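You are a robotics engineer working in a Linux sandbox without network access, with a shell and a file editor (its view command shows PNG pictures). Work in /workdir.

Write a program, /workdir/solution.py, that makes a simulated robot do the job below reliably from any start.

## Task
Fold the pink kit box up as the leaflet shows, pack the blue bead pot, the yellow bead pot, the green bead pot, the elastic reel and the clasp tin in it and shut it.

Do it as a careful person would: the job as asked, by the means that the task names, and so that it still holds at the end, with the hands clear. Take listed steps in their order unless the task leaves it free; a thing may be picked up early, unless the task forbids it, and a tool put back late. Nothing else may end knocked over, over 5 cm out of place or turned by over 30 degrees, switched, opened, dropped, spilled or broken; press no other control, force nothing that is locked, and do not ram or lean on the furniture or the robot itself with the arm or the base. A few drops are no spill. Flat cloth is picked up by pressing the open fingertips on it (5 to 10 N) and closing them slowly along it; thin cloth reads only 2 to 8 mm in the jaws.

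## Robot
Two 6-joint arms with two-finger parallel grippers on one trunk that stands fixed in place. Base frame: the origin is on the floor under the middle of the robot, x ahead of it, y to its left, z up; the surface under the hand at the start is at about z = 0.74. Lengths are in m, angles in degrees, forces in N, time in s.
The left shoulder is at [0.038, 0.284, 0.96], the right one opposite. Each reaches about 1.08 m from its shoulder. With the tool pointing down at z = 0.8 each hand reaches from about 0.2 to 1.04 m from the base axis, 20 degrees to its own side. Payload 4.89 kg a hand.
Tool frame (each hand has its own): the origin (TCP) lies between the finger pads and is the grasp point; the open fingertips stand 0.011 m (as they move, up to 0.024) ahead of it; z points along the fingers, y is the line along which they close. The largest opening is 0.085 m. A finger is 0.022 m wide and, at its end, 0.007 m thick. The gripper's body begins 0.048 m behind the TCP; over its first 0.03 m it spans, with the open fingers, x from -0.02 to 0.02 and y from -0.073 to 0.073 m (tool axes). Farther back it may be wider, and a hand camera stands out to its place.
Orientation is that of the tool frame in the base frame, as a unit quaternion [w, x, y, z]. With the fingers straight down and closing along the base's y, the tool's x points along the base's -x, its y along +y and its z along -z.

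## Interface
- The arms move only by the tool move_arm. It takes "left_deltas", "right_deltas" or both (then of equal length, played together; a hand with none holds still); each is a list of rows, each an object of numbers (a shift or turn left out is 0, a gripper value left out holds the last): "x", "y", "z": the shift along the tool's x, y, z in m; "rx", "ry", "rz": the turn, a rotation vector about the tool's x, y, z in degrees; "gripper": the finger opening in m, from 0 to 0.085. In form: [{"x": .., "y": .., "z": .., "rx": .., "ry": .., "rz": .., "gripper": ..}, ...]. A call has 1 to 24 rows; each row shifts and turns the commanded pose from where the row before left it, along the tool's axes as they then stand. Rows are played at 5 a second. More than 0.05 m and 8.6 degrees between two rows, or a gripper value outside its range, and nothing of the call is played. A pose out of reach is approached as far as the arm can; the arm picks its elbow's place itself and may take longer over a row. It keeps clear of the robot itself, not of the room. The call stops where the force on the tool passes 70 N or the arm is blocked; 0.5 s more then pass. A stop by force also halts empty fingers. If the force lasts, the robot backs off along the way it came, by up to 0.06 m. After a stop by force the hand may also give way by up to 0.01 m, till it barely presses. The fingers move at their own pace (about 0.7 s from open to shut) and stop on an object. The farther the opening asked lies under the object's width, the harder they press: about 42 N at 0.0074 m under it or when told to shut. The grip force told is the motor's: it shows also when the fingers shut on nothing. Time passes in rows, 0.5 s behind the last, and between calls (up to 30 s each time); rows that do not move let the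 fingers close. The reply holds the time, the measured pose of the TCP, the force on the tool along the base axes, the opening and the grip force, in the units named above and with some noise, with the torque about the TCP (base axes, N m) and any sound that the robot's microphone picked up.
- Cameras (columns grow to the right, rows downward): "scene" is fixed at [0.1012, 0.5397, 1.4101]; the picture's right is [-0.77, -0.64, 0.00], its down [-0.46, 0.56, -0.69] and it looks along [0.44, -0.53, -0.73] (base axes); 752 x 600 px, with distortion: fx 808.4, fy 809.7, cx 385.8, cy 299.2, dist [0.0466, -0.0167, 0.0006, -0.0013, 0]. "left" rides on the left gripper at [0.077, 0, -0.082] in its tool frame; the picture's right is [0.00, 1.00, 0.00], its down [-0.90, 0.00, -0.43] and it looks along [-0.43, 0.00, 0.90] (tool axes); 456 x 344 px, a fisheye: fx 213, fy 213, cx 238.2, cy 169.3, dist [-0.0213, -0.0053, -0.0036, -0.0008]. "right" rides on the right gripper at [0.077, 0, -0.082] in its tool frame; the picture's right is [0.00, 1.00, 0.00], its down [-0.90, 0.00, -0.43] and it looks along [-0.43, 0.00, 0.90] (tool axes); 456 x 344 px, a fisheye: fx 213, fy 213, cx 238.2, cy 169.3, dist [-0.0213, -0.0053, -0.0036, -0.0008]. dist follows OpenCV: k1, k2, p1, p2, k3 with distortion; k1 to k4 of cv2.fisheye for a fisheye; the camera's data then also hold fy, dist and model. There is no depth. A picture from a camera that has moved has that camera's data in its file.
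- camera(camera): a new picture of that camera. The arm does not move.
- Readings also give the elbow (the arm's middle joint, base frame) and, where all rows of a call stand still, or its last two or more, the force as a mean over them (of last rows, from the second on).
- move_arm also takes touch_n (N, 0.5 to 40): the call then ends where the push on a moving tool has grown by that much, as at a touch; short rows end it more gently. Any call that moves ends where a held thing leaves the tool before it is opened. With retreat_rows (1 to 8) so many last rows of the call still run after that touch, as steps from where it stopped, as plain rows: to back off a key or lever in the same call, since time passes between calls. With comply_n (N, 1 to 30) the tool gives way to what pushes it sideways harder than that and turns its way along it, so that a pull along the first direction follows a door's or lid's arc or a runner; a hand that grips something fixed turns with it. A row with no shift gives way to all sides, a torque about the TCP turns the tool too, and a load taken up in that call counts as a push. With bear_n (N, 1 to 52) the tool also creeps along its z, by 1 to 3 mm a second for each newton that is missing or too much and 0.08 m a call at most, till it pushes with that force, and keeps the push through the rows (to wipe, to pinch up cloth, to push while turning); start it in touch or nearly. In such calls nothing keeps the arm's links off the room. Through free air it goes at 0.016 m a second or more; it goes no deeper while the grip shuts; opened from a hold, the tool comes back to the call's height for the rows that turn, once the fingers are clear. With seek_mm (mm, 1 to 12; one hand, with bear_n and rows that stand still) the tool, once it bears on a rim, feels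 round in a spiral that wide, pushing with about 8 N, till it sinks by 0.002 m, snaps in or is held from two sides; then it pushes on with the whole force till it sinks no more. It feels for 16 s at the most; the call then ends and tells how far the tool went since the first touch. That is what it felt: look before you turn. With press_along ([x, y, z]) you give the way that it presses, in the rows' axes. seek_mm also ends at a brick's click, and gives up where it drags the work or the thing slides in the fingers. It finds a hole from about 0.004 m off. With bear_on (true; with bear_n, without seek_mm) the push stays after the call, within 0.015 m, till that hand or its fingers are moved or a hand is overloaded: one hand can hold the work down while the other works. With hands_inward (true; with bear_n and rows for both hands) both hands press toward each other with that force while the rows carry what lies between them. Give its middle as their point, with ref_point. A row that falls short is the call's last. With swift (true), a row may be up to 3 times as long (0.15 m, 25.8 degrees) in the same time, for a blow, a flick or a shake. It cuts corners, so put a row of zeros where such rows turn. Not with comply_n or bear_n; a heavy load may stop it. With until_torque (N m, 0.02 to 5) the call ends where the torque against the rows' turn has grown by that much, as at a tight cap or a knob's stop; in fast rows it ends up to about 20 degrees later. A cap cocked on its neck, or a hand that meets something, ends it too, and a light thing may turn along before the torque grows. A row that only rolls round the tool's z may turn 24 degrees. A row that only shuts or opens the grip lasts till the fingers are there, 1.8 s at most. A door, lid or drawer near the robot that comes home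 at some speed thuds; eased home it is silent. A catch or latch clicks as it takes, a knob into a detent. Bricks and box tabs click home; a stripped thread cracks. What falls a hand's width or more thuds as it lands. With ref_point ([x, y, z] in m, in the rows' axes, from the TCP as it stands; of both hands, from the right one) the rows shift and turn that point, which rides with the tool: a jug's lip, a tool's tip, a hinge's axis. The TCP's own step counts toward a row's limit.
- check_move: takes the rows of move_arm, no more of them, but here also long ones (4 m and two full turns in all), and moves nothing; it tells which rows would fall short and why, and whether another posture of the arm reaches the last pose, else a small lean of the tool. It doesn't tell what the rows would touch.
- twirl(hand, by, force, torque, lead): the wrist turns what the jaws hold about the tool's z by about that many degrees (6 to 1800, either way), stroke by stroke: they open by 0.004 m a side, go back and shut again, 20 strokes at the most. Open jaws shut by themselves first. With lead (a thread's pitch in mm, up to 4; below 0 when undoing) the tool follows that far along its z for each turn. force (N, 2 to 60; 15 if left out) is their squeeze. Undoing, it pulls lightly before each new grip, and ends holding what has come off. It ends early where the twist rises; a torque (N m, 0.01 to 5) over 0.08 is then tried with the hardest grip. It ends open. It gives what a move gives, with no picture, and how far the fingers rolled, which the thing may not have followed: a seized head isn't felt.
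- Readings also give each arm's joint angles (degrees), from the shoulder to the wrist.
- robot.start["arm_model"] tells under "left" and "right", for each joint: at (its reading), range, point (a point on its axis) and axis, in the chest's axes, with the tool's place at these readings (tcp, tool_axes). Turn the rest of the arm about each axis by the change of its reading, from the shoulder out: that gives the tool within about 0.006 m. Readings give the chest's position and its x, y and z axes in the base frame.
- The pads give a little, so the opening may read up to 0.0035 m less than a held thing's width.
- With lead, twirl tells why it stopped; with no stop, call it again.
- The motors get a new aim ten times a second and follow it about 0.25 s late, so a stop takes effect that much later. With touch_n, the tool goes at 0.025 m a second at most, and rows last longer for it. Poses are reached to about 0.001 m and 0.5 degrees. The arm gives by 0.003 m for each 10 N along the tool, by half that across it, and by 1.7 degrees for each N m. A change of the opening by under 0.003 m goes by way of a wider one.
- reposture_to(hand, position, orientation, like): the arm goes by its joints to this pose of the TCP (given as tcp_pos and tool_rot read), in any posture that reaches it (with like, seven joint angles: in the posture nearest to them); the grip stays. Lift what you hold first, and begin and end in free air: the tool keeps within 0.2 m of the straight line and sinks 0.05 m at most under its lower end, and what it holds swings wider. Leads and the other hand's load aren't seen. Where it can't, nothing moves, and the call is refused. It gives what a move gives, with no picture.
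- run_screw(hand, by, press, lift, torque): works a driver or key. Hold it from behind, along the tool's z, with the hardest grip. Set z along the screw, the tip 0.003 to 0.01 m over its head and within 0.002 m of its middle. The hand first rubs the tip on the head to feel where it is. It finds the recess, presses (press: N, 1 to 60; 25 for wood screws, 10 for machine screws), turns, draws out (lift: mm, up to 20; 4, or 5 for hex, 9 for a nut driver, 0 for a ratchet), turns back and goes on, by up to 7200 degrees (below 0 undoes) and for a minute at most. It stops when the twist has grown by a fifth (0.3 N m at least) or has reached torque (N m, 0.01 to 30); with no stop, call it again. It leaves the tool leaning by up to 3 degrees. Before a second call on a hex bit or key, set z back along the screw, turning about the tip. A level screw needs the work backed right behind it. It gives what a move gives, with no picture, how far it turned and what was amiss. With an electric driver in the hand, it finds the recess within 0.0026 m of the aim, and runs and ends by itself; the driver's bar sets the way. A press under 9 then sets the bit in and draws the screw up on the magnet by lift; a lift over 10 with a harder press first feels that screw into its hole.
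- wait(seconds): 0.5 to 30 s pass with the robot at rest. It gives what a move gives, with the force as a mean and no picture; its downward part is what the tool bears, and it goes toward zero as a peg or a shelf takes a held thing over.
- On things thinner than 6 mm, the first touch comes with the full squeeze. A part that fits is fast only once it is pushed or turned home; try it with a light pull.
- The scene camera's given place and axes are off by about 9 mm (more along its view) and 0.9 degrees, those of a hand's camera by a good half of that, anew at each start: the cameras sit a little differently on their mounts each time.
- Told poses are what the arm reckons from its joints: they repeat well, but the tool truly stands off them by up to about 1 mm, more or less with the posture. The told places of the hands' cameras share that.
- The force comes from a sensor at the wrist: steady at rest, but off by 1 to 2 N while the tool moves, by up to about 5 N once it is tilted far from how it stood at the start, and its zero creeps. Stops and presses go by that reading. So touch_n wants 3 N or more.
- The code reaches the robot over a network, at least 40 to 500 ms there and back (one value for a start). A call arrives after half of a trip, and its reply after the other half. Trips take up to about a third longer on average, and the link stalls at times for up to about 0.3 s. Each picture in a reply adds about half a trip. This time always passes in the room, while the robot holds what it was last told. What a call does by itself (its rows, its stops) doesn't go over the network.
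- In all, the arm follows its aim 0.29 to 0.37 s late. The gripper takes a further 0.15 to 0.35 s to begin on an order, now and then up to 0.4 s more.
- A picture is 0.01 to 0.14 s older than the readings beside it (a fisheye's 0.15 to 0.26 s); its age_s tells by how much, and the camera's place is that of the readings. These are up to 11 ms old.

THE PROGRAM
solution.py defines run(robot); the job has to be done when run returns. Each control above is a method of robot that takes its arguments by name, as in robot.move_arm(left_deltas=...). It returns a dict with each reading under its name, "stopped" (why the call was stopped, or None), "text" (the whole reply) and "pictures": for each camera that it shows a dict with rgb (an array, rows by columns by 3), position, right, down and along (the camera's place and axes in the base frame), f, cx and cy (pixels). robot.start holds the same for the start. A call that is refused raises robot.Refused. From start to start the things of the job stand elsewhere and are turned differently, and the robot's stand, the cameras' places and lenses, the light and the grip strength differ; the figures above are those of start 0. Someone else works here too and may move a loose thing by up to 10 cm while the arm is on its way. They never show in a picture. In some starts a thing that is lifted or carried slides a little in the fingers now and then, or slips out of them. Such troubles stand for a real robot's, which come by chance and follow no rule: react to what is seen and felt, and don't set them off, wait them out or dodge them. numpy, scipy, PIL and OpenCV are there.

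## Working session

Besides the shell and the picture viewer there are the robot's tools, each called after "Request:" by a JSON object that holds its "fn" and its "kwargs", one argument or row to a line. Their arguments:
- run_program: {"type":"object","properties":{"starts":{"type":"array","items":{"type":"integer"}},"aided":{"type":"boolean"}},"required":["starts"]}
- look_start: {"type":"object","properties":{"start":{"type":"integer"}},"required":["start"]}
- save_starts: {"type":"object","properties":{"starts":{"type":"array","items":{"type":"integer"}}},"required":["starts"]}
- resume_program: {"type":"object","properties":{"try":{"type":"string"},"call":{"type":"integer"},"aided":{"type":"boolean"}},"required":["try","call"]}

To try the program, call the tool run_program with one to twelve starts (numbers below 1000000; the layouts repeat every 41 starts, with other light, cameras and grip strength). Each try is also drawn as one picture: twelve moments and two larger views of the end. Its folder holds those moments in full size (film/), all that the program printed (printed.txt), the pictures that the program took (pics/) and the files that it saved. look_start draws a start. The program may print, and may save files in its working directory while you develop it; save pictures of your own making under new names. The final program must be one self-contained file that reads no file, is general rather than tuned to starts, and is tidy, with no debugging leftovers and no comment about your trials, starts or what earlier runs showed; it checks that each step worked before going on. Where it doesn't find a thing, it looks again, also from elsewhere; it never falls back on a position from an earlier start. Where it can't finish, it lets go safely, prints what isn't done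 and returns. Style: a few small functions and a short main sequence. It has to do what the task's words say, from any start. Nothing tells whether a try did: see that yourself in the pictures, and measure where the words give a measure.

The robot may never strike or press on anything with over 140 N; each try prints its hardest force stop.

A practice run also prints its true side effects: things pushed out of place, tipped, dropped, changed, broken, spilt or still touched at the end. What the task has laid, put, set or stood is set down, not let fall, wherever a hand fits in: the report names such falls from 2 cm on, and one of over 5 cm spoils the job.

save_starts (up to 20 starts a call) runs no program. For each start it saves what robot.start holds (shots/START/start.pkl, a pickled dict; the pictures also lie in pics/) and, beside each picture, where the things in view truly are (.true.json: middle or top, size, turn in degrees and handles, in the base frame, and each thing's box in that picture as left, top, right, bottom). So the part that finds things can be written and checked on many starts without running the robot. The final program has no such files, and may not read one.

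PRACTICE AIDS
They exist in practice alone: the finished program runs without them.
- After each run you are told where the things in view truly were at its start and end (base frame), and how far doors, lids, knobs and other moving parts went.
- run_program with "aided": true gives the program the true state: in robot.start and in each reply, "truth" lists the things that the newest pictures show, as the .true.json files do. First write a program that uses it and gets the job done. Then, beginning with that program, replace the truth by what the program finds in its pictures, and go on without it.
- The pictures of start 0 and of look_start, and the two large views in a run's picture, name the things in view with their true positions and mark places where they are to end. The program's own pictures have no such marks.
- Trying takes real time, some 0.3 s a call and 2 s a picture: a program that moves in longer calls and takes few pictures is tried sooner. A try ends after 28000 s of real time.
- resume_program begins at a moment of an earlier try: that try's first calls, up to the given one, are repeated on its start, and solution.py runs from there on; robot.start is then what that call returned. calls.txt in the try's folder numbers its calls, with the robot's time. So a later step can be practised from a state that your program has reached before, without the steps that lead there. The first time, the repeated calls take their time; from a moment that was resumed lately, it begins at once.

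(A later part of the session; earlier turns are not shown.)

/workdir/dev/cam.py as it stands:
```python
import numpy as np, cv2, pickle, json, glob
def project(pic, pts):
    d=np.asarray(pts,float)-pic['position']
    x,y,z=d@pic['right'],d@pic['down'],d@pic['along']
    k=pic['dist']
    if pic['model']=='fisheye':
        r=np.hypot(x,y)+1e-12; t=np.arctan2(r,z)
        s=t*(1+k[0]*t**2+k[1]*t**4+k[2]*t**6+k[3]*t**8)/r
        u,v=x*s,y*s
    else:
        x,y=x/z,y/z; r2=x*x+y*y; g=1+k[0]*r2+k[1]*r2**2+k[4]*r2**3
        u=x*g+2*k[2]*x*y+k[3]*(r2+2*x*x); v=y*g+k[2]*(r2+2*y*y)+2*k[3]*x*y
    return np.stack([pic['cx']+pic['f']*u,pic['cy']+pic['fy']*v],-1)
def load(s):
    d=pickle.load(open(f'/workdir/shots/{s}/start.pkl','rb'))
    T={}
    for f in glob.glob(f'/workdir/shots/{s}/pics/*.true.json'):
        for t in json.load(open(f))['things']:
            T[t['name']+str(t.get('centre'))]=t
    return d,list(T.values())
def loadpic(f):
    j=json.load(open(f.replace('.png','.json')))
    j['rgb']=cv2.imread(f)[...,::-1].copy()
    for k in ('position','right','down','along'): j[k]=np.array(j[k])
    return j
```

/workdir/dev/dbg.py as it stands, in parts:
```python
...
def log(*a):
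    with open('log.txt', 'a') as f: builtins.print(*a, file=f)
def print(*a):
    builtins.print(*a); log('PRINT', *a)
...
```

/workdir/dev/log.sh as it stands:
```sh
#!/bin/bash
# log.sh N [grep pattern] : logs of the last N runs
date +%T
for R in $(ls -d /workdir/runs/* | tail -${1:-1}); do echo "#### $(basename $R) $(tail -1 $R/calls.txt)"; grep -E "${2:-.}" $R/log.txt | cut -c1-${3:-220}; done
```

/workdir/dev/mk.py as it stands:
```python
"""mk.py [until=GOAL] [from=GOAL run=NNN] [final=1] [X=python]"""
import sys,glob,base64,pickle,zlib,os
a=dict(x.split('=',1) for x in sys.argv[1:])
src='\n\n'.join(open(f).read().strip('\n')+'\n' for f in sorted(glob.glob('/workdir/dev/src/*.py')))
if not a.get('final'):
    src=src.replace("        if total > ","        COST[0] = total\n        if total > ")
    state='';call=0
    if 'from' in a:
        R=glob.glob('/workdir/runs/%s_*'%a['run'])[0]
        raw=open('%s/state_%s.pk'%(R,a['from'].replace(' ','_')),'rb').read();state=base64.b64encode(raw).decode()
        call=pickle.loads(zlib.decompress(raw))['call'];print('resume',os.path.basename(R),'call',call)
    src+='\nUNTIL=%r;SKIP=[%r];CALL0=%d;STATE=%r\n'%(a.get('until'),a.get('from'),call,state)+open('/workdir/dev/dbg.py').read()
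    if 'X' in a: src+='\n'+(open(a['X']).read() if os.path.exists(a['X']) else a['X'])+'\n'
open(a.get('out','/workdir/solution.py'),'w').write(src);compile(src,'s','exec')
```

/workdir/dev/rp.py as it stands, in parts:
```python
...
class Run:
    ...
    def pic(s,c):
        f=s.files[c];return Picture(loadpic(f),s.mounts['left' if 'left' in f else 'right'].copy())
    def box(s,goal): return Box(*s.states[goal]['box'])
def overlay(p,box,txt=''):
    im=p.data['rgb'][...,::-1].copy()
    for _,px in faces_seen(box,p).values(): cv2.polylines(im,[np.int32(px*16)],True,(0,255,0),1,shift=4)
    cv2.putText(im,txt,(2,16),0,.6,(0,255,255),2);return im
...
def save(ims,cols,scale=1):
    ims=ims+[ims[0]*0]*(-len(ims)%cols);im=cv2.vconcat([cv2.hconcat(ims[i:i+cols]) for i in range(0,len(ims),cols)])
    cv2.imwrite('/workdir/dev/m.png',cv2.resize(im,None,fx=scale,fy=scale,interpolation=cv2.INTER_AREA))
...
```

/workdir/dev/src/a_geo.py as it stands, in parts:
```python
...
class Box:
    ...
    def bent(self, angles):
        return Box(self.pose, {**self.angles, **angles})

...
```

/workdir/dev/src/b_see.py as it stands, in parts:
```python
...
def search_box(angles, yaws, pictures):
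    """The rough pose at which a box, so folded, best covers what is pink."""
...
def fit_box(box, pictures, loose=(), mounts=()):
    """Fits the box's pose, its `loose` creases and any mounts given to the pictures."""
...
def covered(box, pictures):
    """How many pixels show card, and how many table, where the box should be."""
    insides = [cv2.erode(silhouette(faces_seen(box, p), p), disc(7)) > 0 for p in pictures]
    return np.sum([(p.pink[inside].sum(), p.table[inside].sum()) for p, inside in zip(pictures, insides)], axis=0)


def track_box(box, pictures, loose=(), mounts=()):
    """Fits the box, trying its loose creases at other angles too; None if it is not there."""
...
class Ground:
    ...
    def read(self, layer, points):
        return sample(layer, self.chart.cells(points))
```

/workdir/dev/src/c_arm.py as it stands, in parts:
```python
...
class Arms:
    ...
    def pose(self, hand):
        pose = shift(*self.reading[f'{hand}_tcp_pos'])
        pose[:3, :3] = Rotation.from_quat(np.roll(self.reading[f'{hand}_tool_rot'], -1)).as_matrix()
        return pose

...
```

Request:
{"fn": "run_program", "kwargs": {
  "starts": [24,37,20],
  "aided": true
}}

```text
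start 24: the program ran to its end; ended at 21 s after 14 calls; force stops 0; side effects: none; picture: runs/043_start24/film.png
truly, at the start (base frame, m): pink kit box middle [0.723, 0.017, 0.741], turned 142.0 degrees; bead pot middle [0.955, 0.126, 0.748], turned -141.0 degrees; pink kit box inside top [0.722, 0.015, 0.743], turned 142.0 degrees; bead pot middle [0.96, -0.017, 0.748], turned 66.0 degrees; bead pot middle [0.878, -0.056, 0.748], turned -97.0 degrees; elastic reel middle [0.836, -0.129, 0.748], turned -118.0 degrees; clasp tin middle [0.786, -0.219, 0.748], turned -24.0 degrees; pink kit box right front ear middle [0.709, 0.164, 0.741], turned to -0.0 degrees (shut 90.0, open 0.0); pink kit box right side middle [0.643, 0.08, 0.741], turned to -0.0 degrees (shut 90.0, open 0.0); pink kit box front wall middle [0.789, 0.101, 0.741], turned to -0.0 degrees (shut 90.0, open 0.0); pink kit box wall top middle [0.806, 0.123, 0.741], turned to -0.0 degrees (shut 90.0, open 0.0); pink kit box inner wall middle [0.824, 0.145, 0.741], turned to 0.0 degrees (shut 90.0, open 0.0); pink kit box left lid wing middle [0.663, -0.206, 0.741], turned to 0.0 degrees (shut 90.0, open 0.0); pink kit box right back ear middle [0.577, -0.004, 0.741], turned to 0.0 degrees (shut 90.0, open 0.0); pink kit box lid flap middle [0.534, -0.223, 0.741], turned to -0.0 degrees (shut 90.0, open 0.0); pink kit box lid middle [0.594, -0.147, 0.741], turned to 0.0 degrees (shut 90.0, open 0.0)
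truly, at the end (base frame, m): pink kit box middle [0.723, 0.017, 0.741], turned 142.0 degrees; bead pot middle [0.955, 0.126, 0.748], turned -141.0 degrees; pink kit box inside top [0.722, 0.015, 0.743], turned 142.0 degrees; bead pot middle [0.96, -0.017, 0.748], turned 66.0 degrees; bead pot middle [0.878, -0.056, 0.748], turned -97.0 degrees; elastic reel middle [0.836, -0.129, 0.748], turned -118.0 degrees; clasp tin middle [0.786, -0.219, 0.748], turned -24.0 degrees; pink kit box front wall middle [0.789, 0.101, 0.741], turned to -0.0 degrees (shut 90.0, open 0.0); pink kit box lid middle [0.594, -0.147, 0.741], turned to 0.0 degrees (shut 90.0, open 0.0); pink kit box wall top middle [0.806, 0.123, 0.741], turned to -0.0 degrees (shut 90.0, open 0.0); pink kit box inner wall middle [0.824, 0.145, 0.741], turned to 0.0 degrees (shut 90.0, open 0.0); pink kit box right lid wing middle [0.52, -0.093, 0.741], turned to 0.0 degrees (shut 90.0, open 0.0); pink kit box back wall middle [0.656, -0.067, 0.741], turned to -0.0 degrees (shut 90.0, open 0.0); pink kit box left lid wing middle [0.663, -0.206, 0.741], turned to 0.0 degrees (shut 90.0, open 0.0); pink kit box right front ear middle [0.709, 0.164, 0.741], turned to -0.0 degrees (shut 90.0, open 0.0); pink kit box left front ear middle [0.869, 0.038, 0.741], turned to -0.0 degrees (shut 90.0, open 0.0)
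truly, parts that move: pink kit box right front ear turns from 90 (shut) to 0 (open) degrees: -0 at the start, -0 to -0 on the way, -0 at the end; pink kit box right side turns from 90 (shut) to 0 (open) degrees: -0 at the start, -0 to -0 on the way, -0 at the end; pink kit box front wall turns from 90 (shut) to 0 (open) degrees: -0 at the start, -0 to -0 on the way, -0 at the end; pink kit box wall top turns from 90 (shut) to 0 (open) degrees: -0 at the start, -0 to -0 on the way, -0 at the end; pink kit box inner wall turns from 90 (shut) to 0 (open) degrees: 0 at the start, 0 to 0 on the way, 0 at the end; pink kit box left lid wing turns from 90 (shut) to 0 (open) degrees: 0 at the start, 0 to 0 on the way, 0 at the end; pink kit box right back ear turns from 90 (shut) to 0 (open) degrees: 0 at the start, 0 to 0 on the way, 0 at the end; pink kit box lid flap turns from 90 (shut) to 0 (open) degrees: -0 at the start, -0 to -0 on the way, -0 at the end

start 37: the program ran to its end; ended at 16 s after 14 calls; force stops 0; side effects: none; picture: runs/043_start37/film.png
truly, at the start (base frame, m): pink kit box middle [0.501, -0.122, 0.741], turned -11.0 degrees; bead pot middle [0.661, 0.161, 0.748], turned -144.0 degrees; pink kit box inside top [0.502, -0.12, 0.743], turned -11.0 degrees; bead pot middle [0.693, -0.056, 0.748], turned -82.0 degrees; bead pot middle [0.655, 0.009, 0.748], turned -157.0 degrees; elastic reel middle [0.612, 0.24, 0.748], turned 8.0 degrees; clasp tin middle [0.683, -0.16, 0.748], turned 101.0 degrees; pink kit box lid flap middle [0.558, 0.178, 0.741], turned to 0.0 degrees (shut 90.0, open 0.0); orange t-shirt middle [0.537, 0.424, 0.77], its own corners (two of the hem, then the upper outer ends) [[0.555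, 0.416, 0.745], [0.521, 0.475, 0.745], [0.499, 0.511, 0.749], [0.603, 0.351, 0.745]], the middle of its top edge [0.537, 0.539, 0.745], 24% lying open; pink kit box front wall middle [0.482, -0.227, 0.741], turned to -0.0 degrees (shut 90.0, open 0.0); pink kit box wall top middle [0.476, -0.255, 0.741], turned to -0.0 degrees (shut 90.0, open 0.0); pink kit box inner wall middle [0.471, -0.282, 0.741], turned to -0.0 degrees (shut 90.0, open 0.0); pink kit box right front ear middle [0.581, -0.246, 0.741], turned to -0.0 degrees (shut 90.0, open 0.0); pink kit box right lid wing middle [0.63, 0.069, 0.741], turned to 0.0 degrees (shut 90.0, open 0.0); grey basket middle [0.53, 0.44, 0.76], turned -90.0 degrees; pink kit box lid middle [0.54, 0.083, 0.741], turned to 0.0 degrees (shut 90.0, open 0.0)
truly, at the end (base frame, m): pink kit box middle [0.501, -0.122, 0.741], turned -11.0 degrees; bead pot middle [0.661, 0.161, 0.748], turned -144.0 degrees; pink kit box inside top [0.502, -0.12, 0.743], turned -11.0 degrees; bead pot middle [0.693, -0.056, 0.748], turned -82.0 degrees; bead pot middle [0.655, 0.009, 0.748], turned -157.0 degrees; elastic reel middle [0.612, 0.24, 0.748], turned 8.0 degrees; clasp tin middle [0.683, -0.16, 0.748], turned 101.0 degrees; pink kit box front wall middle [0.482, -0.227, 0.741], turned to -0.0 degrees (shut 90.0, open 0.0); pink kit box lid middle [0.54, 0.083, 0.741], turned to 0.0 degrees (shut 90.0, open 0.0); pink kit box wall top middle [0.476, -0.255, 0.741], turned to -0.0 degrees (shut 90.0, open 0.0); pink kit box inner wall middle [0.471, -0.282, 0.741], turned to -0.0 degrees (shut 90.0, open 0.0); pink kit box left lid wing middle [0.451, 0.103, 0.741], turned to 0.0 degrees (shut 90.0, open 0.0); pink kit box back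 wall middle [0.521, -0.017, 0.741], turned to -0.0 degrees (shut 90.0, open 0.0); pink kit box right lid wing middle [0.63, 0.069, 0.741], turned to 0.0 degrees (shut 90.0, open 0.0); pink kit box right front ear middle [0.581, -0.246, 0.741], turned to -0.0 degrees (shut 90.0, open 0.0); pink kit box left front ear middle [0.382, -0.209, 0.741], turned to -0.0 degrees (shut 90.0, open 0.0)
truly, parts that move: pink kit box lid flap turns from 90 (shut) to 0 (open) degrees: 0 at the start, 0 to 0 on the way, 0 at the end; pink kit box front wall turns from 90 (shut) to 0 (open) degrees: -0 at the start, -0 to -0 on the way, -0 at the end; pink kit box wall top turns from 90 (shut) to 0 (open) degrees: -0 at the start, -0 to -0 on the way, -0 at the end; pink kit box inner wall turns from 90 (shut) to 0 (open) degrees: -0 at the start, -0 to -0 on the way, -0 at the end; pink kit box right front ear turns from 90 (shut) to 0 (open) degrees: -0 at the start, -0 to -0 on the way, -0 at the end; pink kit box right lid wing turns from 90 (shut) to 0 (open) degrees: 0 at the start, 0 to 0 on the way, 0 at the end; pink kit box lid turns from 90 (shut) to 0 (open) degrees: 0 at the start, 0 to 0 on the way, 0 at the end; pink kit box left lid wing turns from 90 (shut) to 0 (open) degrees: 0 at the start, 0 to 0 on the way, 0 at the end

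start 20: the program ran to its end; ended at 23 s after 14 calls; force stops 0; side effects: none; picture: runs/043_start20/film.png
truly, at the start (base frame, m): pink kit box middle [0.374, -0.128, 0.741], turned 157.0 degrees; bead pot middle [0.583, 0.01, 0.748], turned -156.0 degrees; pink kit box inside top [0.373, -0.13, 0.743], turned 157.0 degrees; bead pot middle [0.67, 0.179, 0.748], turned 4.0 degrees; bead pot middle [0.522, 0.073, 0.748], turned -93.0 degrees; elastic reel middle [0.588, -0.11, 0.748], turned -115.0 degrees; clasp tin middle [0.596, -0.256, 0.748], turned 135.0 degrees; leaflet middle [0.781, -0.103, 0.873], turned -90.0 degrees; orange t-shirt middle [0.487, 0.324, 0.77], its own corners (two of the hem, then the upper outer ends) [[0.505, 0.316, 0.745], [0.471, 0.375, 0.745], [0.449, 0.411, 0.749], [0.553, 0.251, 0.745]], the middle of its top edge [0.487, 0.439, 0.745], 24% lying open; pink kit box inner wall middle [0.437, 0.023, 0.741], turned to -0.0 degrees (shut 90.0, open 0.0); pink kit box left front ear middle [0.509, -0.068, 0.741], turned to -0.0 degrees (shut 90.0, open 0.0); pink kit box wall top middle [0.426, -0.003, 0.741], turned to -0.0 degrees (shut 90.0, open 0.0); grey basket middle [0.48, 0.34, 0.76], turned -90.0 degrees; pink kit box front wall middle [0.415, -0.029, 0.741], turned to -0.0 degrees (shut 90.0, open 0.0); pink kit box left back ear middle [0.427, -0.265, 0.741], turned to 0.0 degrees (shut 90.0, open 0.0); pink kit box right front ear middle [0.322, 0.01, 0.741], turned to -0.0 degrees (shut 90.0, open 0.0)
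truly, at the end (base frame, m): pink kit box middle [0.374, -0.128, 0.741], turned 157.0 degrees; bead pot middle [0.583, 0.01, 0.748], turned -156.0 degrees; pink kit box inside top [0.373, -0.13, 0.743], turned 157.0 degrees; bead pot middle [0.67, 0.179, 0.748], turned 4.0 degrees; bead pot middle [0.522, 0.073, 0.748], turned -93.0 degrees; elastic reel middle [0.588, -0.11, 0.748], turned -115.0 degrees; clasp tin middle [0.596, -0.256, 0.748], turned 135.0 degrees; pink kit box lid middle [0.294, -0.32, 0.741], turned to -0.0 degrees (shut 90.0, open 0.0); pink kit box front wall middle [0.415, -0.029, 0.741], turned to -0.0 degrees (shut 90.0, open 0.0); pink kit box wall top middle [0.426, -0.003, 0.741], turned to -0.0 degrees (shut 90.0, open 0.0); pink kit box inner wall middle [0.437, 0.023, 0.741], turned to -0.0 degrees (shut 90.0, open 0.0); pink kit box left lid wing middle [0.377, -0.358, 0.741], turned to 0.0 degrees (shut 90.0, open 0.0); pink kit box back wall middle [0.333, -0.227, 0.741], turned to -0.0 degrees (shut 90.0, open 0.0); pink kit box right lid wing middle [0.209, -0.288, 0.741], turned to 0.0 degrees (shut 90.0, open 0.0); pink kit box right front ear middle [0.322, 0.01, 0.741], turned to -0.0 degrees (shut 90.0, open 0.0); pink kit box left front ear middle [0.509, -0.068, 0.741], turned to -0.0 degrees (shut 90.0, open 0.0)
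truly, parts that move: pink kit box inner wall turns from 90 (shut) to 0 (open) degrees: -0 at the start, -0 to -0 on the way, -0 at the end; pink kit box left front ear turns from 90 (shut) to 0 (open) degrees: -0 at the start, -0 to -0 on the way, -0 at the end; pink kit box wall top turns from 90 (shut) to 0 (open) degrees: -0 at the start, -0 to -0 on the way, -0 at the end; pink kit box front wall turns from 90 (shut) to 0 (open) degrees: -0 at the start, -0 to -0 on the way, -0 at the end; pink kit box left back ear turns from 90 (shut) to 0 (open) degrees: 0 at the start, 0 to 0 on the way, 0 at the end; pink kit box right front ear turns from 90 (shut) to 0 (open) degrees: -0 at the start, -0 to -0 on the way, -0 at the end; pink kit box left lid wing turns from 90 (shut) to 0 (open) degrees: 0 at the start, 0 to 0 on the way, 0 at the end; pink kit box lid turns from 90 (shut) to 0 (open) degrees: -0 at the start, -0 to -0 on the way, -0 at the end
```

```bash
cd /workdir && bash dev/log.sh 3
```

```text
15:30:10
#### 043_start20 14 22.9 s camera
== blank found  call 0 t 0 real 0
  14 survey err[ 0.1 -1.4  0.6] gre:2 blu:3 cla:1 ela:0
  mounts [ -3.7   0.  -10.1  -0.   -0.1   0. ] [ 3.3 -4.   2.7 -0.3  0.  -0.1]
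end real 38 15:29:24
#### 043_start24 14 21.2 s camera
== blank found  call 0 t 0 real 0
  14 survey err[ 1.1 -0.1 -0. ] cla:1 gre:1 ela:2 blu:2 yel:1
  mounts [-4.2  1.7  1.9 -0.1  0.5 -0.5] [ 2.2 -4.1  1.7 -0.5  0.4 -0.3]
end real 38 15:29:24
#### 043_start37 14 16.1 s camera
== blank found  call 0 t 0 real 0
  14 survey err[ 0.7 -1.2  0.3] ela:4 gre:3 blu:3 cla:2 yel:1
  mounts [-0.1 -3.5 -9.   0.1 -0.2  0.1] [-1.2  0.2  4.1 -0.  -0.3  0.4]
end real 31 15:29:21
```

```bash
cd /workdir && python3 dev/mk.py
```

```text
(no output)
```

Request:
{"fn": "run_program", "kwargs": {
  "starts": [4,28,24,37,20,14],
  "aided": true
}}

```text
start 4: the program ran to its end; ended at 159 s after 68 calls; force stops 0; side effects: none; picture: runs/044_start4/film.png
truly, at the start (base frame, m): pink kit box middle [0.616, 0.07, 0.741], turned 111.0 degrees; bead pot middle [0.941, 0.058, 0.748], turned -154.0 degrees; pink kit box inside top [0.615, 0.069, 0.743], turned 111.0 degrees; bead pot middle [0.794, -0.042, 0.748], turned -111.0 degrees; bead pot middle [0.734, -0.108, 0.748], turned 148.0 degrees; elastic reel middle [0.589, -0.137, 0.748], turned -143.0 degrees; clasp tin middle [0.58, -0.227, 0.748], turned -7.0 degrees; pink kit box right side middle [0.58, 0.164, 0.741], turned to -0.0 degrees (shut 90.0, open 0.0); pink kit box right front ear middle [0.68, 0.203, 0.741], turned to -0.0 degrees (shut 90.0, open 0.0); pink kit box right back ear middle [0.481, 0.126, 0.741], turned to 0.0 degrees (shut 90.0, open 0.0); pink kit box front wall middle [0.716, 0.108, 0.741], turned to -0.0 degrees (shut 90.0, open 0.0); leaflet middle [0.839, -0.254, 0.873], turned -124.0 degrees; pink kit box wall top middle [0.742, 0.118, 0.741], turned to -0.0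 degrees (shut 90.0, open 0.0); pink kit box back wall middle [0.517, 0.031, 0.741], turned to -0.0 degrees (shut 90.0, open 0.0); pink kit box inner wall middle [0.768, 0.128, 0.741], turned to 0.0 degrees (shut 90.0, open 0.0); pink kit box right lid wing middle [0.386, 0.079, 0.741], turned to 0.0 degrees (shut 90.0, open 0.0)
truly, at the end (base frame, m): pink kit box middle [0.599, 0.088, 0.741], turned 111.0 degrees; bead pot middle [0.941, 0.058, 0.748], turned -154.0 degrees; pink kit box inside top [0.597, 0.087, 0.743], turned 111.0 degrees; bead pot middle [0.794, -0.042, 0.748], turned -111.0 degrees; bead pot middle [0.734, -0.108, 0.748], turned 148.0 degrees; elastic reel middle [0.589, -0.137, 0.748], turned -143.0 degrees; clasp tin middle [0.58, -0.227, 0.748], turned -7.0 degrees; pink kit box right back ear middle [0.471, 0.136, 0.767], turned to -31.9 degrees (shut 90.0, open 0.0); pink kit box right side middle [0.572, 0.158, 0.767], turned to 92.3 degrees (shut 90.0, open 0.0); pink kit box right front ear middle [0.662, 0.21, 0.767], turned to -31.9 degrees (shut 90.0, open 0.0)
truly, parts that move: pink kit box right side turns from 90 (shut) to 0 (open) degrees: -0 at the start, -0 to 154.4 on the way, 92.3 at the end; pink kit box right front ear turns from 90 (shut) to 0 (open) degrees: -0 at the start, -57.9 to -0 on the way, -31.9 at the end; pink kit box right back ear turns from 90 (shut) to 0 (open) degrees: 0 at the start, -57.9 to 0.1 on the way, -31.9 at the end; pink kit box front wall turns from 90 (shut) to 0 (open) degrees: -0 at the start, -0 to -0 on the way, 0 at the end; pink kit box wall top turns from 90 (shut) to 0 (open) degrees: -0 at the start, -0 to -0 on the way, -0 at the end; pink kit box back wall turns from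 90 (shut) to 0 (open) degrees: -0 at the start, -0 to 0.2 on the way, 0.1 at the end; pink kit box inner wall turns from 90 (shut) to 0 (open) degrees: 0 at the start, 0 to 0 on the way, 0 at the end; pink kit box right lid wing turns from 90 (shut) to 0 (open) degrees: 0 at the start, 0 to 0 on the way, 0 at the end
right side up: the right side rests at 55 degrees
right side up: the right side rests at 55 degrees
right side up: the right side rests at 55 degrees
Not done: right side up, left side up, right back ear in, left back ear in, right front ear in, left front ear in, front wall up, inner wall rolled over, right wing in, left wing in, flap in, back wall creased, back wall up, blue bead pot packed, yellow bead pot packed, green bead pot packed, elastic reel packed, clasp tin packed, lid shut

start 28: the program ran to its end; ended at 195 s after 80 calls; force stops 0; side effects: none; picture: runs/044_start28/film.png
truly, at the start (base frame, m): pink kit box middle [0.363, -0.027, 0.741], turned 172.0 degrees; bead pot middle [0.592, 0.108, 0.748], turned 180.0 degrees; pink kit box inside top [0.363, -0.029, 0.743], turned 172.0 degrees; bead pot middle [0.61, -0.055, 0.748], turned 173.0 degrees; bead pot middle [0.7, 0.228, 0.748], turned -138.0 degrees; elastic reel middle [0.583, -0.134, 0.748], turned 122.0 degrees; clasp tin middle [0.573, -0.219, 0.748], turned 37.0 degrees; leaflet middle [0.782, -0.041, 0.873], turned -98.0 degrees; orange t-shirt middle [0.487, 0.424, 0.77], its own corners (two of the hem, then the upper outer ends) [[0.505, 0.417, 0.745], [0.471, 0.475, 0.745], [0.449, 0.511, 0.749], [0.553, 0.351, 0.745]], the middle of its top edge [0.487, 0.539, 0.745], 24% lying open; pink kit box left lid wing middle [0.426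, -0.249, 0.741], turned to 0.0 degrees (shut 90.0, open 0.0); pink kit box left back ear middle [0.45, -0.146, 0.741], turned to 0.0 degrees (shut 90.0, open 0.0); grey basket middle [0.48, 0.44, 0.76], turned -90.0 degrees; pink kit box left front ear middle [0.478, 0.066, 0.741], turned to -0.0 degrees (shut 90.0, open 0.0); pink kit box inner wall middle [0.385, 0.135, 0.741], turned to -0.0 degrees (shut 90.0, open 0.0); pink kit box left side middle [0.464, -0.04, 0.741], turned to -0.0 degrees (shut 90.0, open 0.0); pink kit box wall top middle [0.381, 0.107, 0.741], turned to -0.0 degrees (shut 90.0, open 0.0)
truly, at the end (base frame, m): pink kit box middle [0.365, -0.028, 0.741], turned 171.0 degrees; bead pot middle [0.592, 0.108, 0.748], turned 180.0 degrees; pink kit box inside top [0.365, -0.029, 0.743], turned 171.0 degrees; bead pot middle [0.61, -0.055, 0.748], turned 173.0 degrees; bead pot middle [0.7, 0.228, 0.748], turned -138.0 degrees; elastic reel middle [0.583, -0.134, 0.748], turned 122.0 degrees; clasp tin middle [0.573, -0.219, 0.748], turned 37.0 degrees; orange t-shirt middle [0.487, 0.424, 0.77], its own corners (two of the hem, then the upper outer ends) [[0.505, 0.417, 0.745], [0.471, 0.475, 0.745], [0.449, 0.511, 0.749], [0.553, 0.351, 0.745]], the middle of its top edge [0.487, 0.539, 0.745], 24% lying open; grey basket middle [0.48, 0.44, 0.76], turned -90.0 degrees; pink kit box lid flap middle [0.318, -0.329, 0.741], turned to -0.0 degrees (shut 90.0, open 0.0); pink kit box left lid wing middle [0.423, -0.251, 0.742], turned to -0.0 degrees (shut 90.0, open 0.0); pink kit box lid middle [0.333, -0.233, 0.742], turned to -0.1 degrees (shut 90.0, open 0.0); pink kit box left back ear middle [0.433, -0.145, 0.766], turned to -16.4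 degrees (shut 90.0, open 0.0); pink kit box right lid wing middle [0.242, -0.223, 0.742], turned to 0.0 degrees (shut 90.0, open 0.0); pink kit box inner wall middle [0.39, 0.134, 0.742], turned to -0.0 degrees (shut 90.0, open 0.0); pink kit box back wall middle [0.349, -0.133, 0.742], turned to 0.1 degrees (shut 90.0, open 0.0)
truly, parts that move: pink kit box left lid wing turns from 90 (shut) to 0 (open) degrees: 0 at the start, 0 to 0 on the way, -0 at the end; pink kit box left back ear turns from 90 (shut) to 0 (open) degrees: 0 at the start, -33.7 to 0.2 on the way, -16.4 at the end; pink kit box left front ear turns from 90 (shut) to 0 (open) degrees: -0 at the start, -33.8 to -0 on the way, -16.4 at the end; pink kit box inner wall turns from 90 (shut) to 0 (open) degrees: -0 at the start, -0 to -0 on the way, -0 at the end; pink kit box left side turns from 90 (shut) to 0 (open) degrees: -0 at the start, -0 to 148.1 on the way, 88.2 at the end; pink kit box wall top turns from 90 (shut) to 0 (open) degrees: -0 at the start, -0 to -0 on the way, -0 at the end; pink kit box front wall turns from 90 (shut) to 0 (open) degrees: -0 at the start, -0 to 0.1 on the way, 0 at the end; pink kit box lid turns from 90 (shut) to 0 (open) degrees: -0 at the start, -0.1 to -0 on the way, -0.1 at the end
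left side up: the box does not look as it should
left side up: the box does not look as it should
left side up: the box does not look as it should
Not done: left side up, right back ear in, left back ear in, right front ear in, left front ear in, front wall up, inner wall rolled over, right wing in, left wing in, flap in, back wall creased, back wall up, blue bead pot packed, yellow bead pot packed, green bead pot packed, elastic reel packed, clasp tin packed, lid shut

start 24: the program ran to its end; ended at 123 s after 57 calls; force stops 0; side effects: none; picture: runs/044_start24/film.png
truly, at the start (base frame, m): pink kit box middle [0.723, 0.017, 0.741], turned 142.0 degrees; bead pot middle [0.955, 0.126, 0.748], turned -141.0 degrees; pink kit box inside top [0.722, 0.015, 0.743], turned 142.0 degrees; bead pot middle [0.96, -0.017, 0.748], turned 66.0 degrees; bead pot middle [0.878, -0.056, 0.748], turned -97.0 degrees; elastic reel middle [0.836, -0.129, 0.748], turned -118.0 degrees; clasp tin middle [0.786, -0.219, 0.748], turned -24.0 degrees; pink kit box right front ear middle [0.709, 0.164, 0.741], turned to -0.0 degrees (shut 90.0, open 0.0); pink kit box right side middle [0.643, 0.08, 0.741], turned to -0.0 degrees (shut 90.0, open 0.0); pink kit box front wall middle [0.789, 0.101, 0.741], turned to -0.0 degrees (shut 90.0, open 0.0); pink kit box wall top middle [0.806, 0.123, 0.741], turned to -0.0 degrees (shut 90.0, open 0.0); pink kit box inner wall middle [0.824, 0.145, 0.741], turned to 0.0 degrees (shut 90.0, open 0.0); pink kit box left lid wing middle [0.663, -0.206, 0.741], turned to 0.0 degrees (shut 90.0, open 0.0); pink kit box right back ear middle [0.577, -0.004, 0.741], turned to 0.0 degrees (shut 90.0, open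 0.0); pink kit box lid flap middle [0.534, -0.223, 0.741], turned to -0.0 degrees (shut 90.0, open 0.0); pink kit box lid middle [0.594, -0.147, 0.741], turned to 0.0 degrees (shut 90.0, open 0.0)
truly, at the end (base frame, m): pink kit box middle [0.617, -0.006, 0.742], turned 144.0 degrees; bead pot middle [0.955, 0.126, 0.748], turned -141.0 degrees; pink kit box inside top [0.616, -0.008, 0.743], turned 144.0 degrees; bead pot middle [0.96, -0.017, 0.748], turned 66.0 degrees; bead pot middle [0.878, -0.056, 0.748], turned -97.0 degrees; elastic reel middle [0.836, -0.129, 0.748], turned -118.0 degrees; clasp tin middle [0.786, -0.219, 0.748], turned -24.0 degrees; pink kit box lid flap middle [0.436, -0.251, 0.741], turned to -0.0 degrees (shut 90.0, open 0.0); pink kit box left lid wing middle [0.565, -0.23, 0.742], turned to 0.1 degrees (shut 90.0, open 0.0); pink kit box lid middle [0.493, -0.174, 0.741], turned to -0.2 degrees (shut 90.0, open 0.0); pink kit box right lid wing middle [0.418, -0.122, 0.741], turned to 0.0 degrees (shut 90.0, open 0.0)
truly, parts that move: pink kit box right front ear turns from 90 (shut) to 0 (open) degrees: -0 at the start, -27.9 to -0 on the way, -13.2 at the end; pink kit box right side turns from 90 (shut) to 0 (open) degrees: -0 at the start, -0 to 146.8 on the way, 87.6 at the end; pink kit box front wall turns from 90 (shut) to 0 (open) degrees: -0 at the start, -0 to -0 on the way, 0 at the end; pink kit box wall top turns from 90 (shut) to 0 (open) degrees: -0 at the start, -0 to -0 on the way, 0 at the end; pink kit box inner wall turns from 90 (shut) to 0 (open) degrees: 0 at the start, 0 to 0 on the way, 0 at the end; pink kit box left lid wing turns from 90 (shut) to 0 (open) degrees: 0 at the start, 0 to 0.1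 on the way, 0.1 at the end; pink kit box right back ear turns from 90 (shut) to 0 (open) degrees: 0 at the start, -27.9 to 0.1 on the way, -13.2 at the end; pink kit box lid flap turns from 90 (shut) to 0 (open) degrees: -0 at the start, -0 to -0 on the way, -0 at the end
right side up: the right side rests at 56 degrees
right side up: the box does not look as it should
right side up: the box does not look as it should
Not done: right side up, left side up, right back ear in, left back ear in, right front ear in, left front ear in, front wall up, inner wall rolled over, right wing in, left wing in, flap in, back wall creased, back wall up, blue bead pot packed, yellow bead pot packed, green bead pot packed, elastic reel packed, clasp tin packed, lid shut

start 37: the program ran to its end; ended at 228 s after 91 calls; force stops 0; side effects: none; picture: runs/044_start37/film.png
truly, at the start (base frame, m): pink kit box middle [0.501, -0.122, 0.741], turned -11.0 degrees; bead pot middle [0.661, 0.161, 0.748], turned -144.0 degrees; pink kit box inside top [0.502, -0.12, 0.743], turned -11.0 degrees; bead pot middle [0.693, -0.056, 0.748], turned -82.0 degrees; bead pot middle [0.655, 0.009, 0.748], turned -157.0 degrees; elastic reel middle [0.612, 0.24, 0.748], turned 8.0 degrees; clasp tin middle [0.683, -0.16, 0.748], turned 101.0 degrees; pink kit box lid flap middle [0.558, 0.178, 0.741], turned to 0.0 degrees (shut 90.0, open 0.0); orange t-shirt middle [0.537, 0.424, 0.77], its own corners (two of the hem, then the upper outer ends) [[0.555, 0.416, 0.745], [0.521, 0.475, 0.745], [0.499, 0.511, 0.749], [0.603, 0.351, 0.745]], the middle of its top edge [0.537, 0.539, 0.745], 24% lying open; pink kit box front wall middle [0.482, -0.227, 0.741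], turned to -0.0 degrees (shut 90.0, open 0.0); pink kit box wall top middle [0.476, -0.255, 0.741], turned to -0.0 degrees (shut 90.0, open 0.0); pink kit box inner wall middle [0.471, -0.282, 0.741], turned to -0.0 degrees (shut 90.0, open 0.0); pink kit box right front ear middle [0.581, -0.246, 0.741], turned to -0.0 degrees (shut 90.0, open 0.0); pink kit box right lid wing middle [0.63, 0.069, 0.741], turned to 0.0 degrees (shut 90.0, open 0.0); grey basket middle [0.53, 0.44, 0.76], turned -90.0 degrees; pink kit box lid middle [0.54, 0.083, 0.741], turned to 0.0 degrees (shut 90.0, open 0.0)
truly, at the end (base frame, m): pink kit box middle [0.434, -0.074, 0.741], turned -14.0 degrees; bead pot middle [0.661, 0.161, 0.748], turned -144.0 degrees; pink kit box inside top [0.434, -0.072, 0.743], turned -14.0 degrees; bead pot middle [0.693, -0.056, 0.748], turned -82.0 degrees; bead pot middle [0.655, 0.009, 0.748], turned -157.0 degrees; elastic reel middle [0.612, 0.24, 0.748], turned 8.0 degrees; clasp tin middle [0.683, -0.16, 0.748], turned 101.0 degrees; orange t-shirt middle [0.537, 0.424, 0.77], its own corners (two of the hem, then the upper outer ends) [[0.555, 0.416, 0.745], [0.521, 0.475, 0.745], [0.499, 0.511, 0.749], [0.603, 0.351, 0.745]], the middle of its top edge [0.537, 0.539, 0.745], 24% lying open; grey basket middle [0.53, 0.44, 0.76], turned -90.0 degrees; pink kit box inner wall middle [0.395, -0.233, 0.742], turned to -0.0 degrees (shut 90.0, open 0.0); pink kit box right front ear middle [0.49, -0.198, 0.766], turned to -12.6 degrees (shut 90.0, open 0.0); pink kit box wall top middle [0.402, -0.205, 0.742], turned to 0.0 degrees (shut 90.0, open 0.0); pink kit box lid flap middle [0.506, 0.222, 0.741], turned to 0.0 degrees (shut 90.0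, open 0.0); pink kit box front wall middle [0.408, -0.178, 0.742], turned to 0.1 degrees (shut 90.0, open 0.0); pink kit box left front ear middle [0.322, -0.154, 0.767], turned to -25.8 degrees (shut 90.0, open 0.0); pink kit box left lid wing middle [0.395, 0.153, 0.742], turned to 0.0 degrees (shut 90.0, open 0.0)
truly, parts that move: pink kit box lid flap turns from 90 (shut) to 0 (open) degrees: 0 at the start, 0 to 0 on the way, 0 at the end; pink kit box front wall turns from 90 (shut) to 0 (open) degrees: -0 at the start, -0 to 0.1 on the way, 0.1 at the end; pink kit box wall top turns from 90 (shut) to 0 (open) degrees: -0 at the start, -0 to -0 on the way, 0 at the end; pink kit box inner wall turns from 90 (shut) to 0 (open) degrees: -0 at the start, -0 to -0 on the way, -0 at the end; pink kit box right front ear turns from 90 (shut) to 0 (open) degrees: -0 at the start, -27.2 to -0 on the way, -12.6 at the end; pink kit box right lid wing turns from 90 (shut) to 0 (open) degrees: 0 at the start, 0 to 0 on the way, 0 at the end; pink kit box lid turns from 90 (shut) to 0 (open) degrees: 0 at the start, 0 to 0 on the way, -0 at the end; pink kit box left lid wing turns from 90 (shut) to 0 (open) degrees: 0 at the start, 0 to 0 on the way, 0 at the end
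left side up: the left side rests at 57 degrees
left side up: the left side rests at 41 degrees
left side up: the card does not come up
Not done: left side up, right back ear in, left back ear in, right front ear in, left front ear in, front wall up, inner wall rolled over, right wing in, left wing in, flap in, back wall creased, back wall up, blue bead pot packed, yellow bead pot packed, green bead pot packed, elastic reel packed, clasp tin packed, lid shut

start 20: the program ran to its end; ended at 244 s after 93 calls; force stops 0; side effects: none; picture: runs/044_start20/film.png
truly, at the start (base frame, m): pink kit box middle [0.374, -0.128, 0.741], turned 157.0 degrees; bead pot middle [0.583, 0.01, 0.748], turned -156.0 degrees; pink kit box inside top [0.373, -0.13, 0.743], turned 157.0 degrees; bead pot middle [0.67, 0.179, 0.748], turned 4.0 degrees; bead pot middle [0.522, 0.073, 0.748], turned -93.0 degrees; elastic reel middle [0.588, -0.11, 0.748], turned -115.0 degrees; clasp tin middle [0.596, -0.256, 0.748], turned 135.0 degrees; leaflet middle [0.781, -0.103, 0.873], turned -90.0 degrees; orange t-shirt middle [0.487, 0.324, 0.77], its own corners (two of the hem, then the upper outer ends) [[0.505, 0.316, 0.745], [0.471, 0.375, 0.745], [0.449, 0.411, 0.749], [0.553, 0.251, 0.745]], the middle of its top edge [0.487, 0.439, 0.745], 24% lying open; pink kit box inner wall middle [0.437, 0.023, 0.741], turned to -0.0 degrees (shut 90.0, open 0.0); pink kit box left front ear middle [0.509, -0.068, 0.741], turned to -0.0 degrees (shut 90.0, open 0.0); pink kit box wall top middle [0.426, -0.003, 0.741], turned to -0.0 degrees (shut 90.0, open 0.0); grey basket middle [0.48, 0.34, 0.76], turned -90.0 degrees; pink kit box front wall middle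 [0.415, -0.029, 0.741], turned to -0.0 degrees (shut 90.0, open 0.0); pink kit box left back ear middle [0.427, -0.265, 0.741], turned to 0.0 degrees (shut 90.0, open 0.0); pink kit box right front ear middle [0.322, 0.01, 0.741], turned to -0.0 degrees (shut 90.0, open 0.0)
truly, at the end (base frame, m): pink kit box middle [0.415, -0.121, 0.741], turned 156.0 degrees; bead pot middle [0.583, 0.01, 0.748], turned -156.0 degrees; pink kit box inside top [0.415, -0.122, 0.743], turned 156.0 degrees; bead pot middle [0.67, 0.179, 0.748], turned 4.0 degrees; bead pot middle [0.522, 0.073, 0.748], turned -93.0 degrees; elastic reel middle [0.588, -0.11, 0.748], turned -115.0 degrees; clasp tin middle [0.596, -0.256, 0.748], turned 135.0 degrees; orange t-shirt middle [0.487, 0.324, 0.77], its own corners (two of the hem, then the upper outer ends) [[0.505, 0.316, 0.745], [0.471, 0.375, 0.745], [0.449, 0.411, 0.749], [0.553, 0.251, 0.745]], the middle of its top edge [0.487, 0.439, 0.745], 24% lying open; pink kit box left lid wing middle [0.411, -0.351, 0.742], turned to 0.0 degrees (shut 90.0, open 0.0); grey basket middle [0.48, 0.34, 0.76], turned -90.0 degrees; pink kit box lid flap middle [0.289, -0.399, 0.742], turned to 0.0 degrees (shut 90.0, open 0.0); pink kit box left back ear middle [0.455, -0.251, 0.767], turned to -29.1 degrees (shut 90.0, open 0.0); pink kit box lid middle [0.329, -0.311, 0.742], turned to -0.1 degrees (shut 90.0, open 0.0); pink kit box back wall middle [0.371, -0.218, 0.742], turned to 0.1 degrees (shut 90.0, open 0.0); pink kit box right lid wing middle [0.245, -0.276, 0.742], turned to 0.0 degrees (shut 90.0, open 0.0); pink kit box right back ear middle [0.295, -0.182, 0.766], turned to -13.1 degrees (shut 90.0, open 0.0)
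truly, parts that move: pink kit box inner wall turns from 90 (shut) to 0 (open) degrees: -0 at the start, -0 to -0 on the way, -0 at the end; pink kit box left front ear turns from 90 (shut) to 0 (open) degrees: -0 at the start, -53.8 to -0 on the way, -29.2 at the end; pink kit box wall top turns from 90 (shut) to 0 (open) degrees: -0 at the start, -0 to -0 on the way, -0 at the end; pink kit box front wall turns from 90 (shut) to 0 (open) degrees: -0 at the start, -0 to 0.1 on the way, 0 at the end; pink kit box left back ear turns from 90 (shut) to 0 (open) degrees: 0 at the start, -53.7 to 0.2 on the way, -29.1 at the end; pink kit box right front ear turns from 90 (shut) to 0 (open) degrees: -0 at the start, -27.9 to -0 on the way, -13.1 at the end; pink kit box left lid wing turns from 90 (shut) to 0 (open) degrees: 0 at the start, 0 to 0 on the way, 0 at the end; pink kit box lid turns from 90 (shut) to 0 (open) degrees: -0 at the start, -0.1 to -0 on the way, -0.1 at the end
left side up: the left side rests at 55 degrees
left side up: the box does not look as it should
left side up: the left side rests at 67 degrees
Not done: left side up, right back ear in, left back ear in, right front ear in, left front ear in, front wall up, inner wall rolled over, right wing in, left wing in, flap in, back wall creased, back wall up, blue bead pot packed, yellow bead pot packed, green bead pot packed, elastic reel packed, clasp tin packed, lid shut

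start 14: the program ran to its end; ended at 208 s after 84 calls; force stops 0; side effects: none; picture: runs/044_start14/film.png
truly, at the start (base frame, m): pink kit box middle [0.449, 0.029, 0.741], turned 152.0 degrees; bead pot middle [0.707, 0.161, 0.748], turned -154.0 degrees; pink kit box inside top [0.448, 0.027, 0.743], turned 152.0 degrees; bead pot middle [0.659, -0.005, 0.748], turned 53.0 degrees; bead pot middle [0.623, 0.192, 0.748], turned -134.0 degrees; elastic reel middle [0.643, 0.09, 0.748], turned -162.0 degrees; clasp tin middle [0.655, -0.183, 0.748], turned -75.0 degrees; orange t-shirt middle [0.537, 0.374, 0.77], its own corners (two of the hem, then the upper outer ends) [[0.555, 0.366, 0.745], [0.521, 0.425, 0.745], [0.499, 0.461, 0.749], [0.603, 0.301, 0.745]], the middle of its top edge [0.537, 0.489, 0.745], 24% lying open; grey basket middle [0.53, 0.39, 0.76], turned -90.0 degrees; pink kit box left lid wing middle [0.429, -0.201, 0.741], turned to 0.0 degrees (shut 90.0, open 0.0); pink kit box left back ear middle [0.488, -0.113, 0.741], turned to 0.0 degrees (shut 90.0, open 0.0); leaflet middle [0.841, -0.093, 0.873], turned -91.0 degrees; pink kit box inner wall middle [0.526, 0.173, 0.741], turned to 0.0 degrees (shut 90.0, open 0.0); pink kit box wall top middle [0.513, 0.148, 0.741], turned to -0.0 degrees (shut 90.0, open 0.0); pink kit box left side middle [0.538, -0.019, 0.741], turned to -0.0 degrees (shut 90.0, open 0.0); pink kit box left front ear middle [0.589, 0.076, 0.741], turned to -0.0 degrees (shut 90.0, open 0.0)
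truly, at the end (base frame, m): pink kit box middle [0.421, 0.044, 0.741], turned 152.0 degrees; bead pot middle [0.707, 0.161, 0.748], turned -154.0 degrees; pink kit box inside top [0.42, 0.043, 0.743], turned 152.0 degrees; bead pot middle [0.659, -0.005, 0.748], turned 53.0 degrees; bead pot middle [0.623, 0.192, 0.748], turned -134.0 degrees; elastic reel middle [0.643, 0.09, 0.748], turned -162.0 degrees; clasp tin middle [0.655, -0.183, 0.748], turned -75.0 degrees; orange t-shirt middle [0.537, 0.374, 0.77], its own corners (two of the hem, then the upper outer ends) [[0.555, 0.366, 0.745], [0.521, 0.425, 0.745], [0.499, 0.461, 0.749], [0.603, 0.301, 0.745]], the middle of its top edge [0.537, 0.489, 0.745], 24% lying open; grey basket middle [0.53, 0.39, 0.76], turned -90.0 degrees; pink kit box right front ear middle [0.393, 0.178, 0.766], turned to -22.7 degrees (shut 90.0, open 0.0); pink kit box lid flap middle [0.277, -0.225, 0.742], turned to 0.0 degrees (shut 90.0, open 0.0); pink kit box left lid wing middle [0.402, -0.185, 0.742], turned to 0.0 degrees (shut 90.0, open 0.0); pink kit box inner wall middle [0.498, 0.188, 0.742], turned to -0.0 degrees (shut 90.0, open 0.0); pink kit box wall top middle [0.485, 0.163, 0.742], turned to -0.0 degrees (shut 90.0, open 0.0); pink kit box front wall middle [0.471, 0.138, 0.742], turned to 0.0 degrees (shut 90.0, open 0.0); pink kit box lid middle [0.323, -0.14, 0.742], turned to -0.1 degrees (shut 90.0, open 0.0)
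truly, parts that move: pink kit box left lid wing turns from 90 (shut) to 0 (open) degrees: 0 at the start, 0 to 0.1 on the way, 0 at the end; pink kit box left back ear turns from 90 (shut) to 0 (open) degrees: 0 at the start, -50.1 to 0.1 on the way, -26.9 at the end; pink kit box inner wall turns from 90 (shut) to 0 (open) degrees: 0 at the start, 0 to 0 on the way, -0 at the end; pink kit box wall top turns from 90 (shut) to 0 (open) degrees: -0 at the start, -0 to -0 on the way, -0 at the end; pink kit box left side turns from 90 (shut) to 0 (open) degrees: -0 at the start, -0 to 152.1 on the way, 90.9 at the end; pink kit box left front ear turns from 90 (shut) to 0 (open) degrees: -0 at the start, -50.1 to -0 on the way, -26.9 at the end; pink kit box front wall turns from 90 (shut) to 0 (open) degrees: -0 at the start, -0 to -0 on the way, 0 at the end; pink kit box right front ear turns from 90 (shut) to 0 (open) degrees: -0 at the start, -44.3 to -0 on the way, -22.7 at the end
left side up: the left side rests at 56 degrees
left side up: the left side rests at 57 degrees
left side up: the left side rests at 58 degrees
Not done: left side up, right back ear in, left back ear in, right front ear in, left front ear in, front wall up, inner wall rolled over, right wing in, left wing in, flap in, back wall creased, back wall up, blue bead pot packed, yellow bead pot packed, green bead pot packed, elastic reel packed, clasp tin packed, lid shut
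```

```bash
cd /workdir && bash dev/log.sh 6 'PRINT|end real|Error|\[[0-9]+\] ' 170
```

```text
15:38:23
#### 044_start14 84 207.4 s move_arm
PRINT left side up: the left side rests at 56 degrees
PRINT left side up: the left side rests at 57 degrees
PRINT left side up: the left side rests at 58 degrees
PRINT Not done: left side up, right back ear in, left back ear in, right front ear in, left front ear in, front wall up, inner wall rolled over, right wing in, left wing 
end real 330 15:32:20
#### 044_start20 93 243.3 s move_arm
PRINT left side up: the left side rests at 55 degrees
PRINT left side up: the box does not look as it should
PRINT left side up: the left side rests at 67 degrees
PRINT Not done: left side up, right back ear in, left back ear in, right front ear in, left front ear in, front wall up, inner wall rolled over, right wing in, left wing 
end real 384 15:31:40
#### 044_start24 57 123.3 s move_arm
PRINT right side up: the right side rests at 56 degrees
PRINT right side up: the box does not look as it should
PRINT right side up: the box does not look as it should
PRINT Not done: right side up, left side up, right back ear in, left back ear in, right front ear in, left front ear in, front wall up, inner wall rolled over, right wing
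end real 184 15:32:24
#### 044_start28 80 194.7 s move_arm
PRINT left side up: the box does not look as it should
PRINT left side up: the box does not look as it should
PRINT left side up: the box does not look as it should
PRINT Not done: left side up, right back ear in, left back ear in, right front ear in, left front ear in, front wall up, inner wall rolled over, right wing in, left wing 
end real 288 15:31:42
#### 044_start37 91 228.1 s move_arm
PRINT left side up: the left side rests at 57 degrees
PRINT left side up: the left side rests at 41 degrees
PRINT left side up: the card does not come up
PRINT Not done: left side up, right back ear in, left back ear in, right front ear in, left front ear in, front wall up, inner wall rolled over, right wing in, left wing 
end real 387 15:31:38
#### 044_start4 68 158.5 s move_arm
PRINT right side up: the right side rests at 55 degrees
PRINT right side up: the right side rests at 55 degrees
PRINT right side up: the right side rests at 55 degrees
PRINT Not done: right side up, left side up, right back ear in, left back ear in, right front ear in, left front ear in, front wall up, inner wall rolled over, right wing
end real 245 15:31:43
```

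```bash
cd /workdir && grep -h ' look ' runs/044_start4/log.txt runs/044_start28/log.txt | cut -c1-120 | head -14; cat > /tmp/t.py <<'E'
exec(open('/workdir/dev/rp.py').read())
ims=[]
for s,g in((4,'right'),(24,'right'),(28,'left'),(14,'left'),(37,'left'),(20,'left')):
    r=Run('044_start%d'%s);L=open(r.R+'/log.txt').read().split('\n')
    i=[k for k,l in enumerate(L) if l.startswith('PRINT')][0]
    c0=r.states[g+' side up']['call']
    mv=[int(l.split()[0]) for l in open(r.R+'/moves.txt') if 'fold_up>lift' in l and int(l.split()[0])>c0][0]
    pics=[r.pic(mv+1),r.pic(mv+2)]
    b=r.box(g+' side up')
    b=track_box(search_box(b.angles,np.degrees(np.arctan2(b.pose[1,0],b.pose[0,0]))+np.arange(-6,7,3),pics) or b,pics) or b
    pre=[c for c in r.files if c<mv][:2]
    b0=r.box(g+' side up')
    if g=='right':
        P=[r.pic(c) for c in pre];b0=fit_box(search_box(b0.angles,np.degrees(np.arctan2(b.pose[1,0],b.pose[0,0]))+np.arange(-6,7,3),P),P)
    e={f'{g} side':88};e2={**e,f'{g} front ear':-15,f'{g} back ear':-15}
    if g=='left': b0=b0.bent({'right front ear':-13,'right back ear':-13,'right side':88})
    for ee in(e,e2):
        f=fit_box(b0.bent(ee),pics,list(ee));t=track_box(b0.bent(ee),pics,list(ee))
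        print(s,np.array([f.angles[n] for n in ee]),covered(f,pics),t and np.array([t.angles[n] for n in ee]),end=' | ')
    print()
    if s in(4,28): ims+=[overlay(p,f) for p in pics]
save(ims,2,.8)
E
python3 /tmp/t.py
```

```text
  16 look err[0.1 0.2 0.4] cla:337
  22 look err[-0.1  0.8  0.2] moved[27.  12.5  0.8]
  25 look err[-0.2 -0.5 -0.2]
  37 look err[-0.4 -1.4  0.2] moved[-2.8 -1.9 -0.6] rs=55/89 rfe=0/-20 rbe=0/-20
  39 look err[-0.3 -1.2  0.2]
  42 look err[-0.8 -1.1  0.2]
  52 look err[ 0.3 -1.1  0.2] rs=55/92 rfe=0/-30 rbe=0/-30
  54 look err[ 0.1 -1.   0.2]
  57 look err[ 0.1 -1.7  0. ]
  67 look err[ 0.3 -0.9 -0. ]
  17 look err[ 1.  -1.5  0.3]
  29 look err[ 1.4 -1.1 -0.2] moved[-2.5  0.  -0.6] rs=86/88 rfe=0/-16 rbe=0/-16
  32 look err[ 0.8 -1.1  0. ]
PRINT left side up: the box does not look as it should
4 [81.8] [65597   107] [54.7] | 4 [ 89.7 -19.8 -15. ] [65223     8] [ 87.6 -20.3 -15. ] | 
24 [55.8] [68857   137] [55.8] | 24 [ 89.  -11.4 -13. ] [68107    89] [ 75.5  -5.9 -10.5] | 
28 [87.5] [59776  3714] None | 28 [ 88.7 -19.7 -15.2] [59908  3529] None | 
14 [82.3] [56632   114] [56.5] | 14 [ 84.7 -15.5 -15. ] [56774    11] [ 84.7 -15.5 -15. ] | 
37 [84.9] [61370    97] [46.6] | 37 [ 88.  -15.  -14.2] [61081     0] [ 87.3 -15.  -13.5] | 
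20 [81.8] [54088    56] [55.] | 20 [ 82.8 -13.  -13. ] [54198     0] [ 82.8 -13.  -13. ] | 
```

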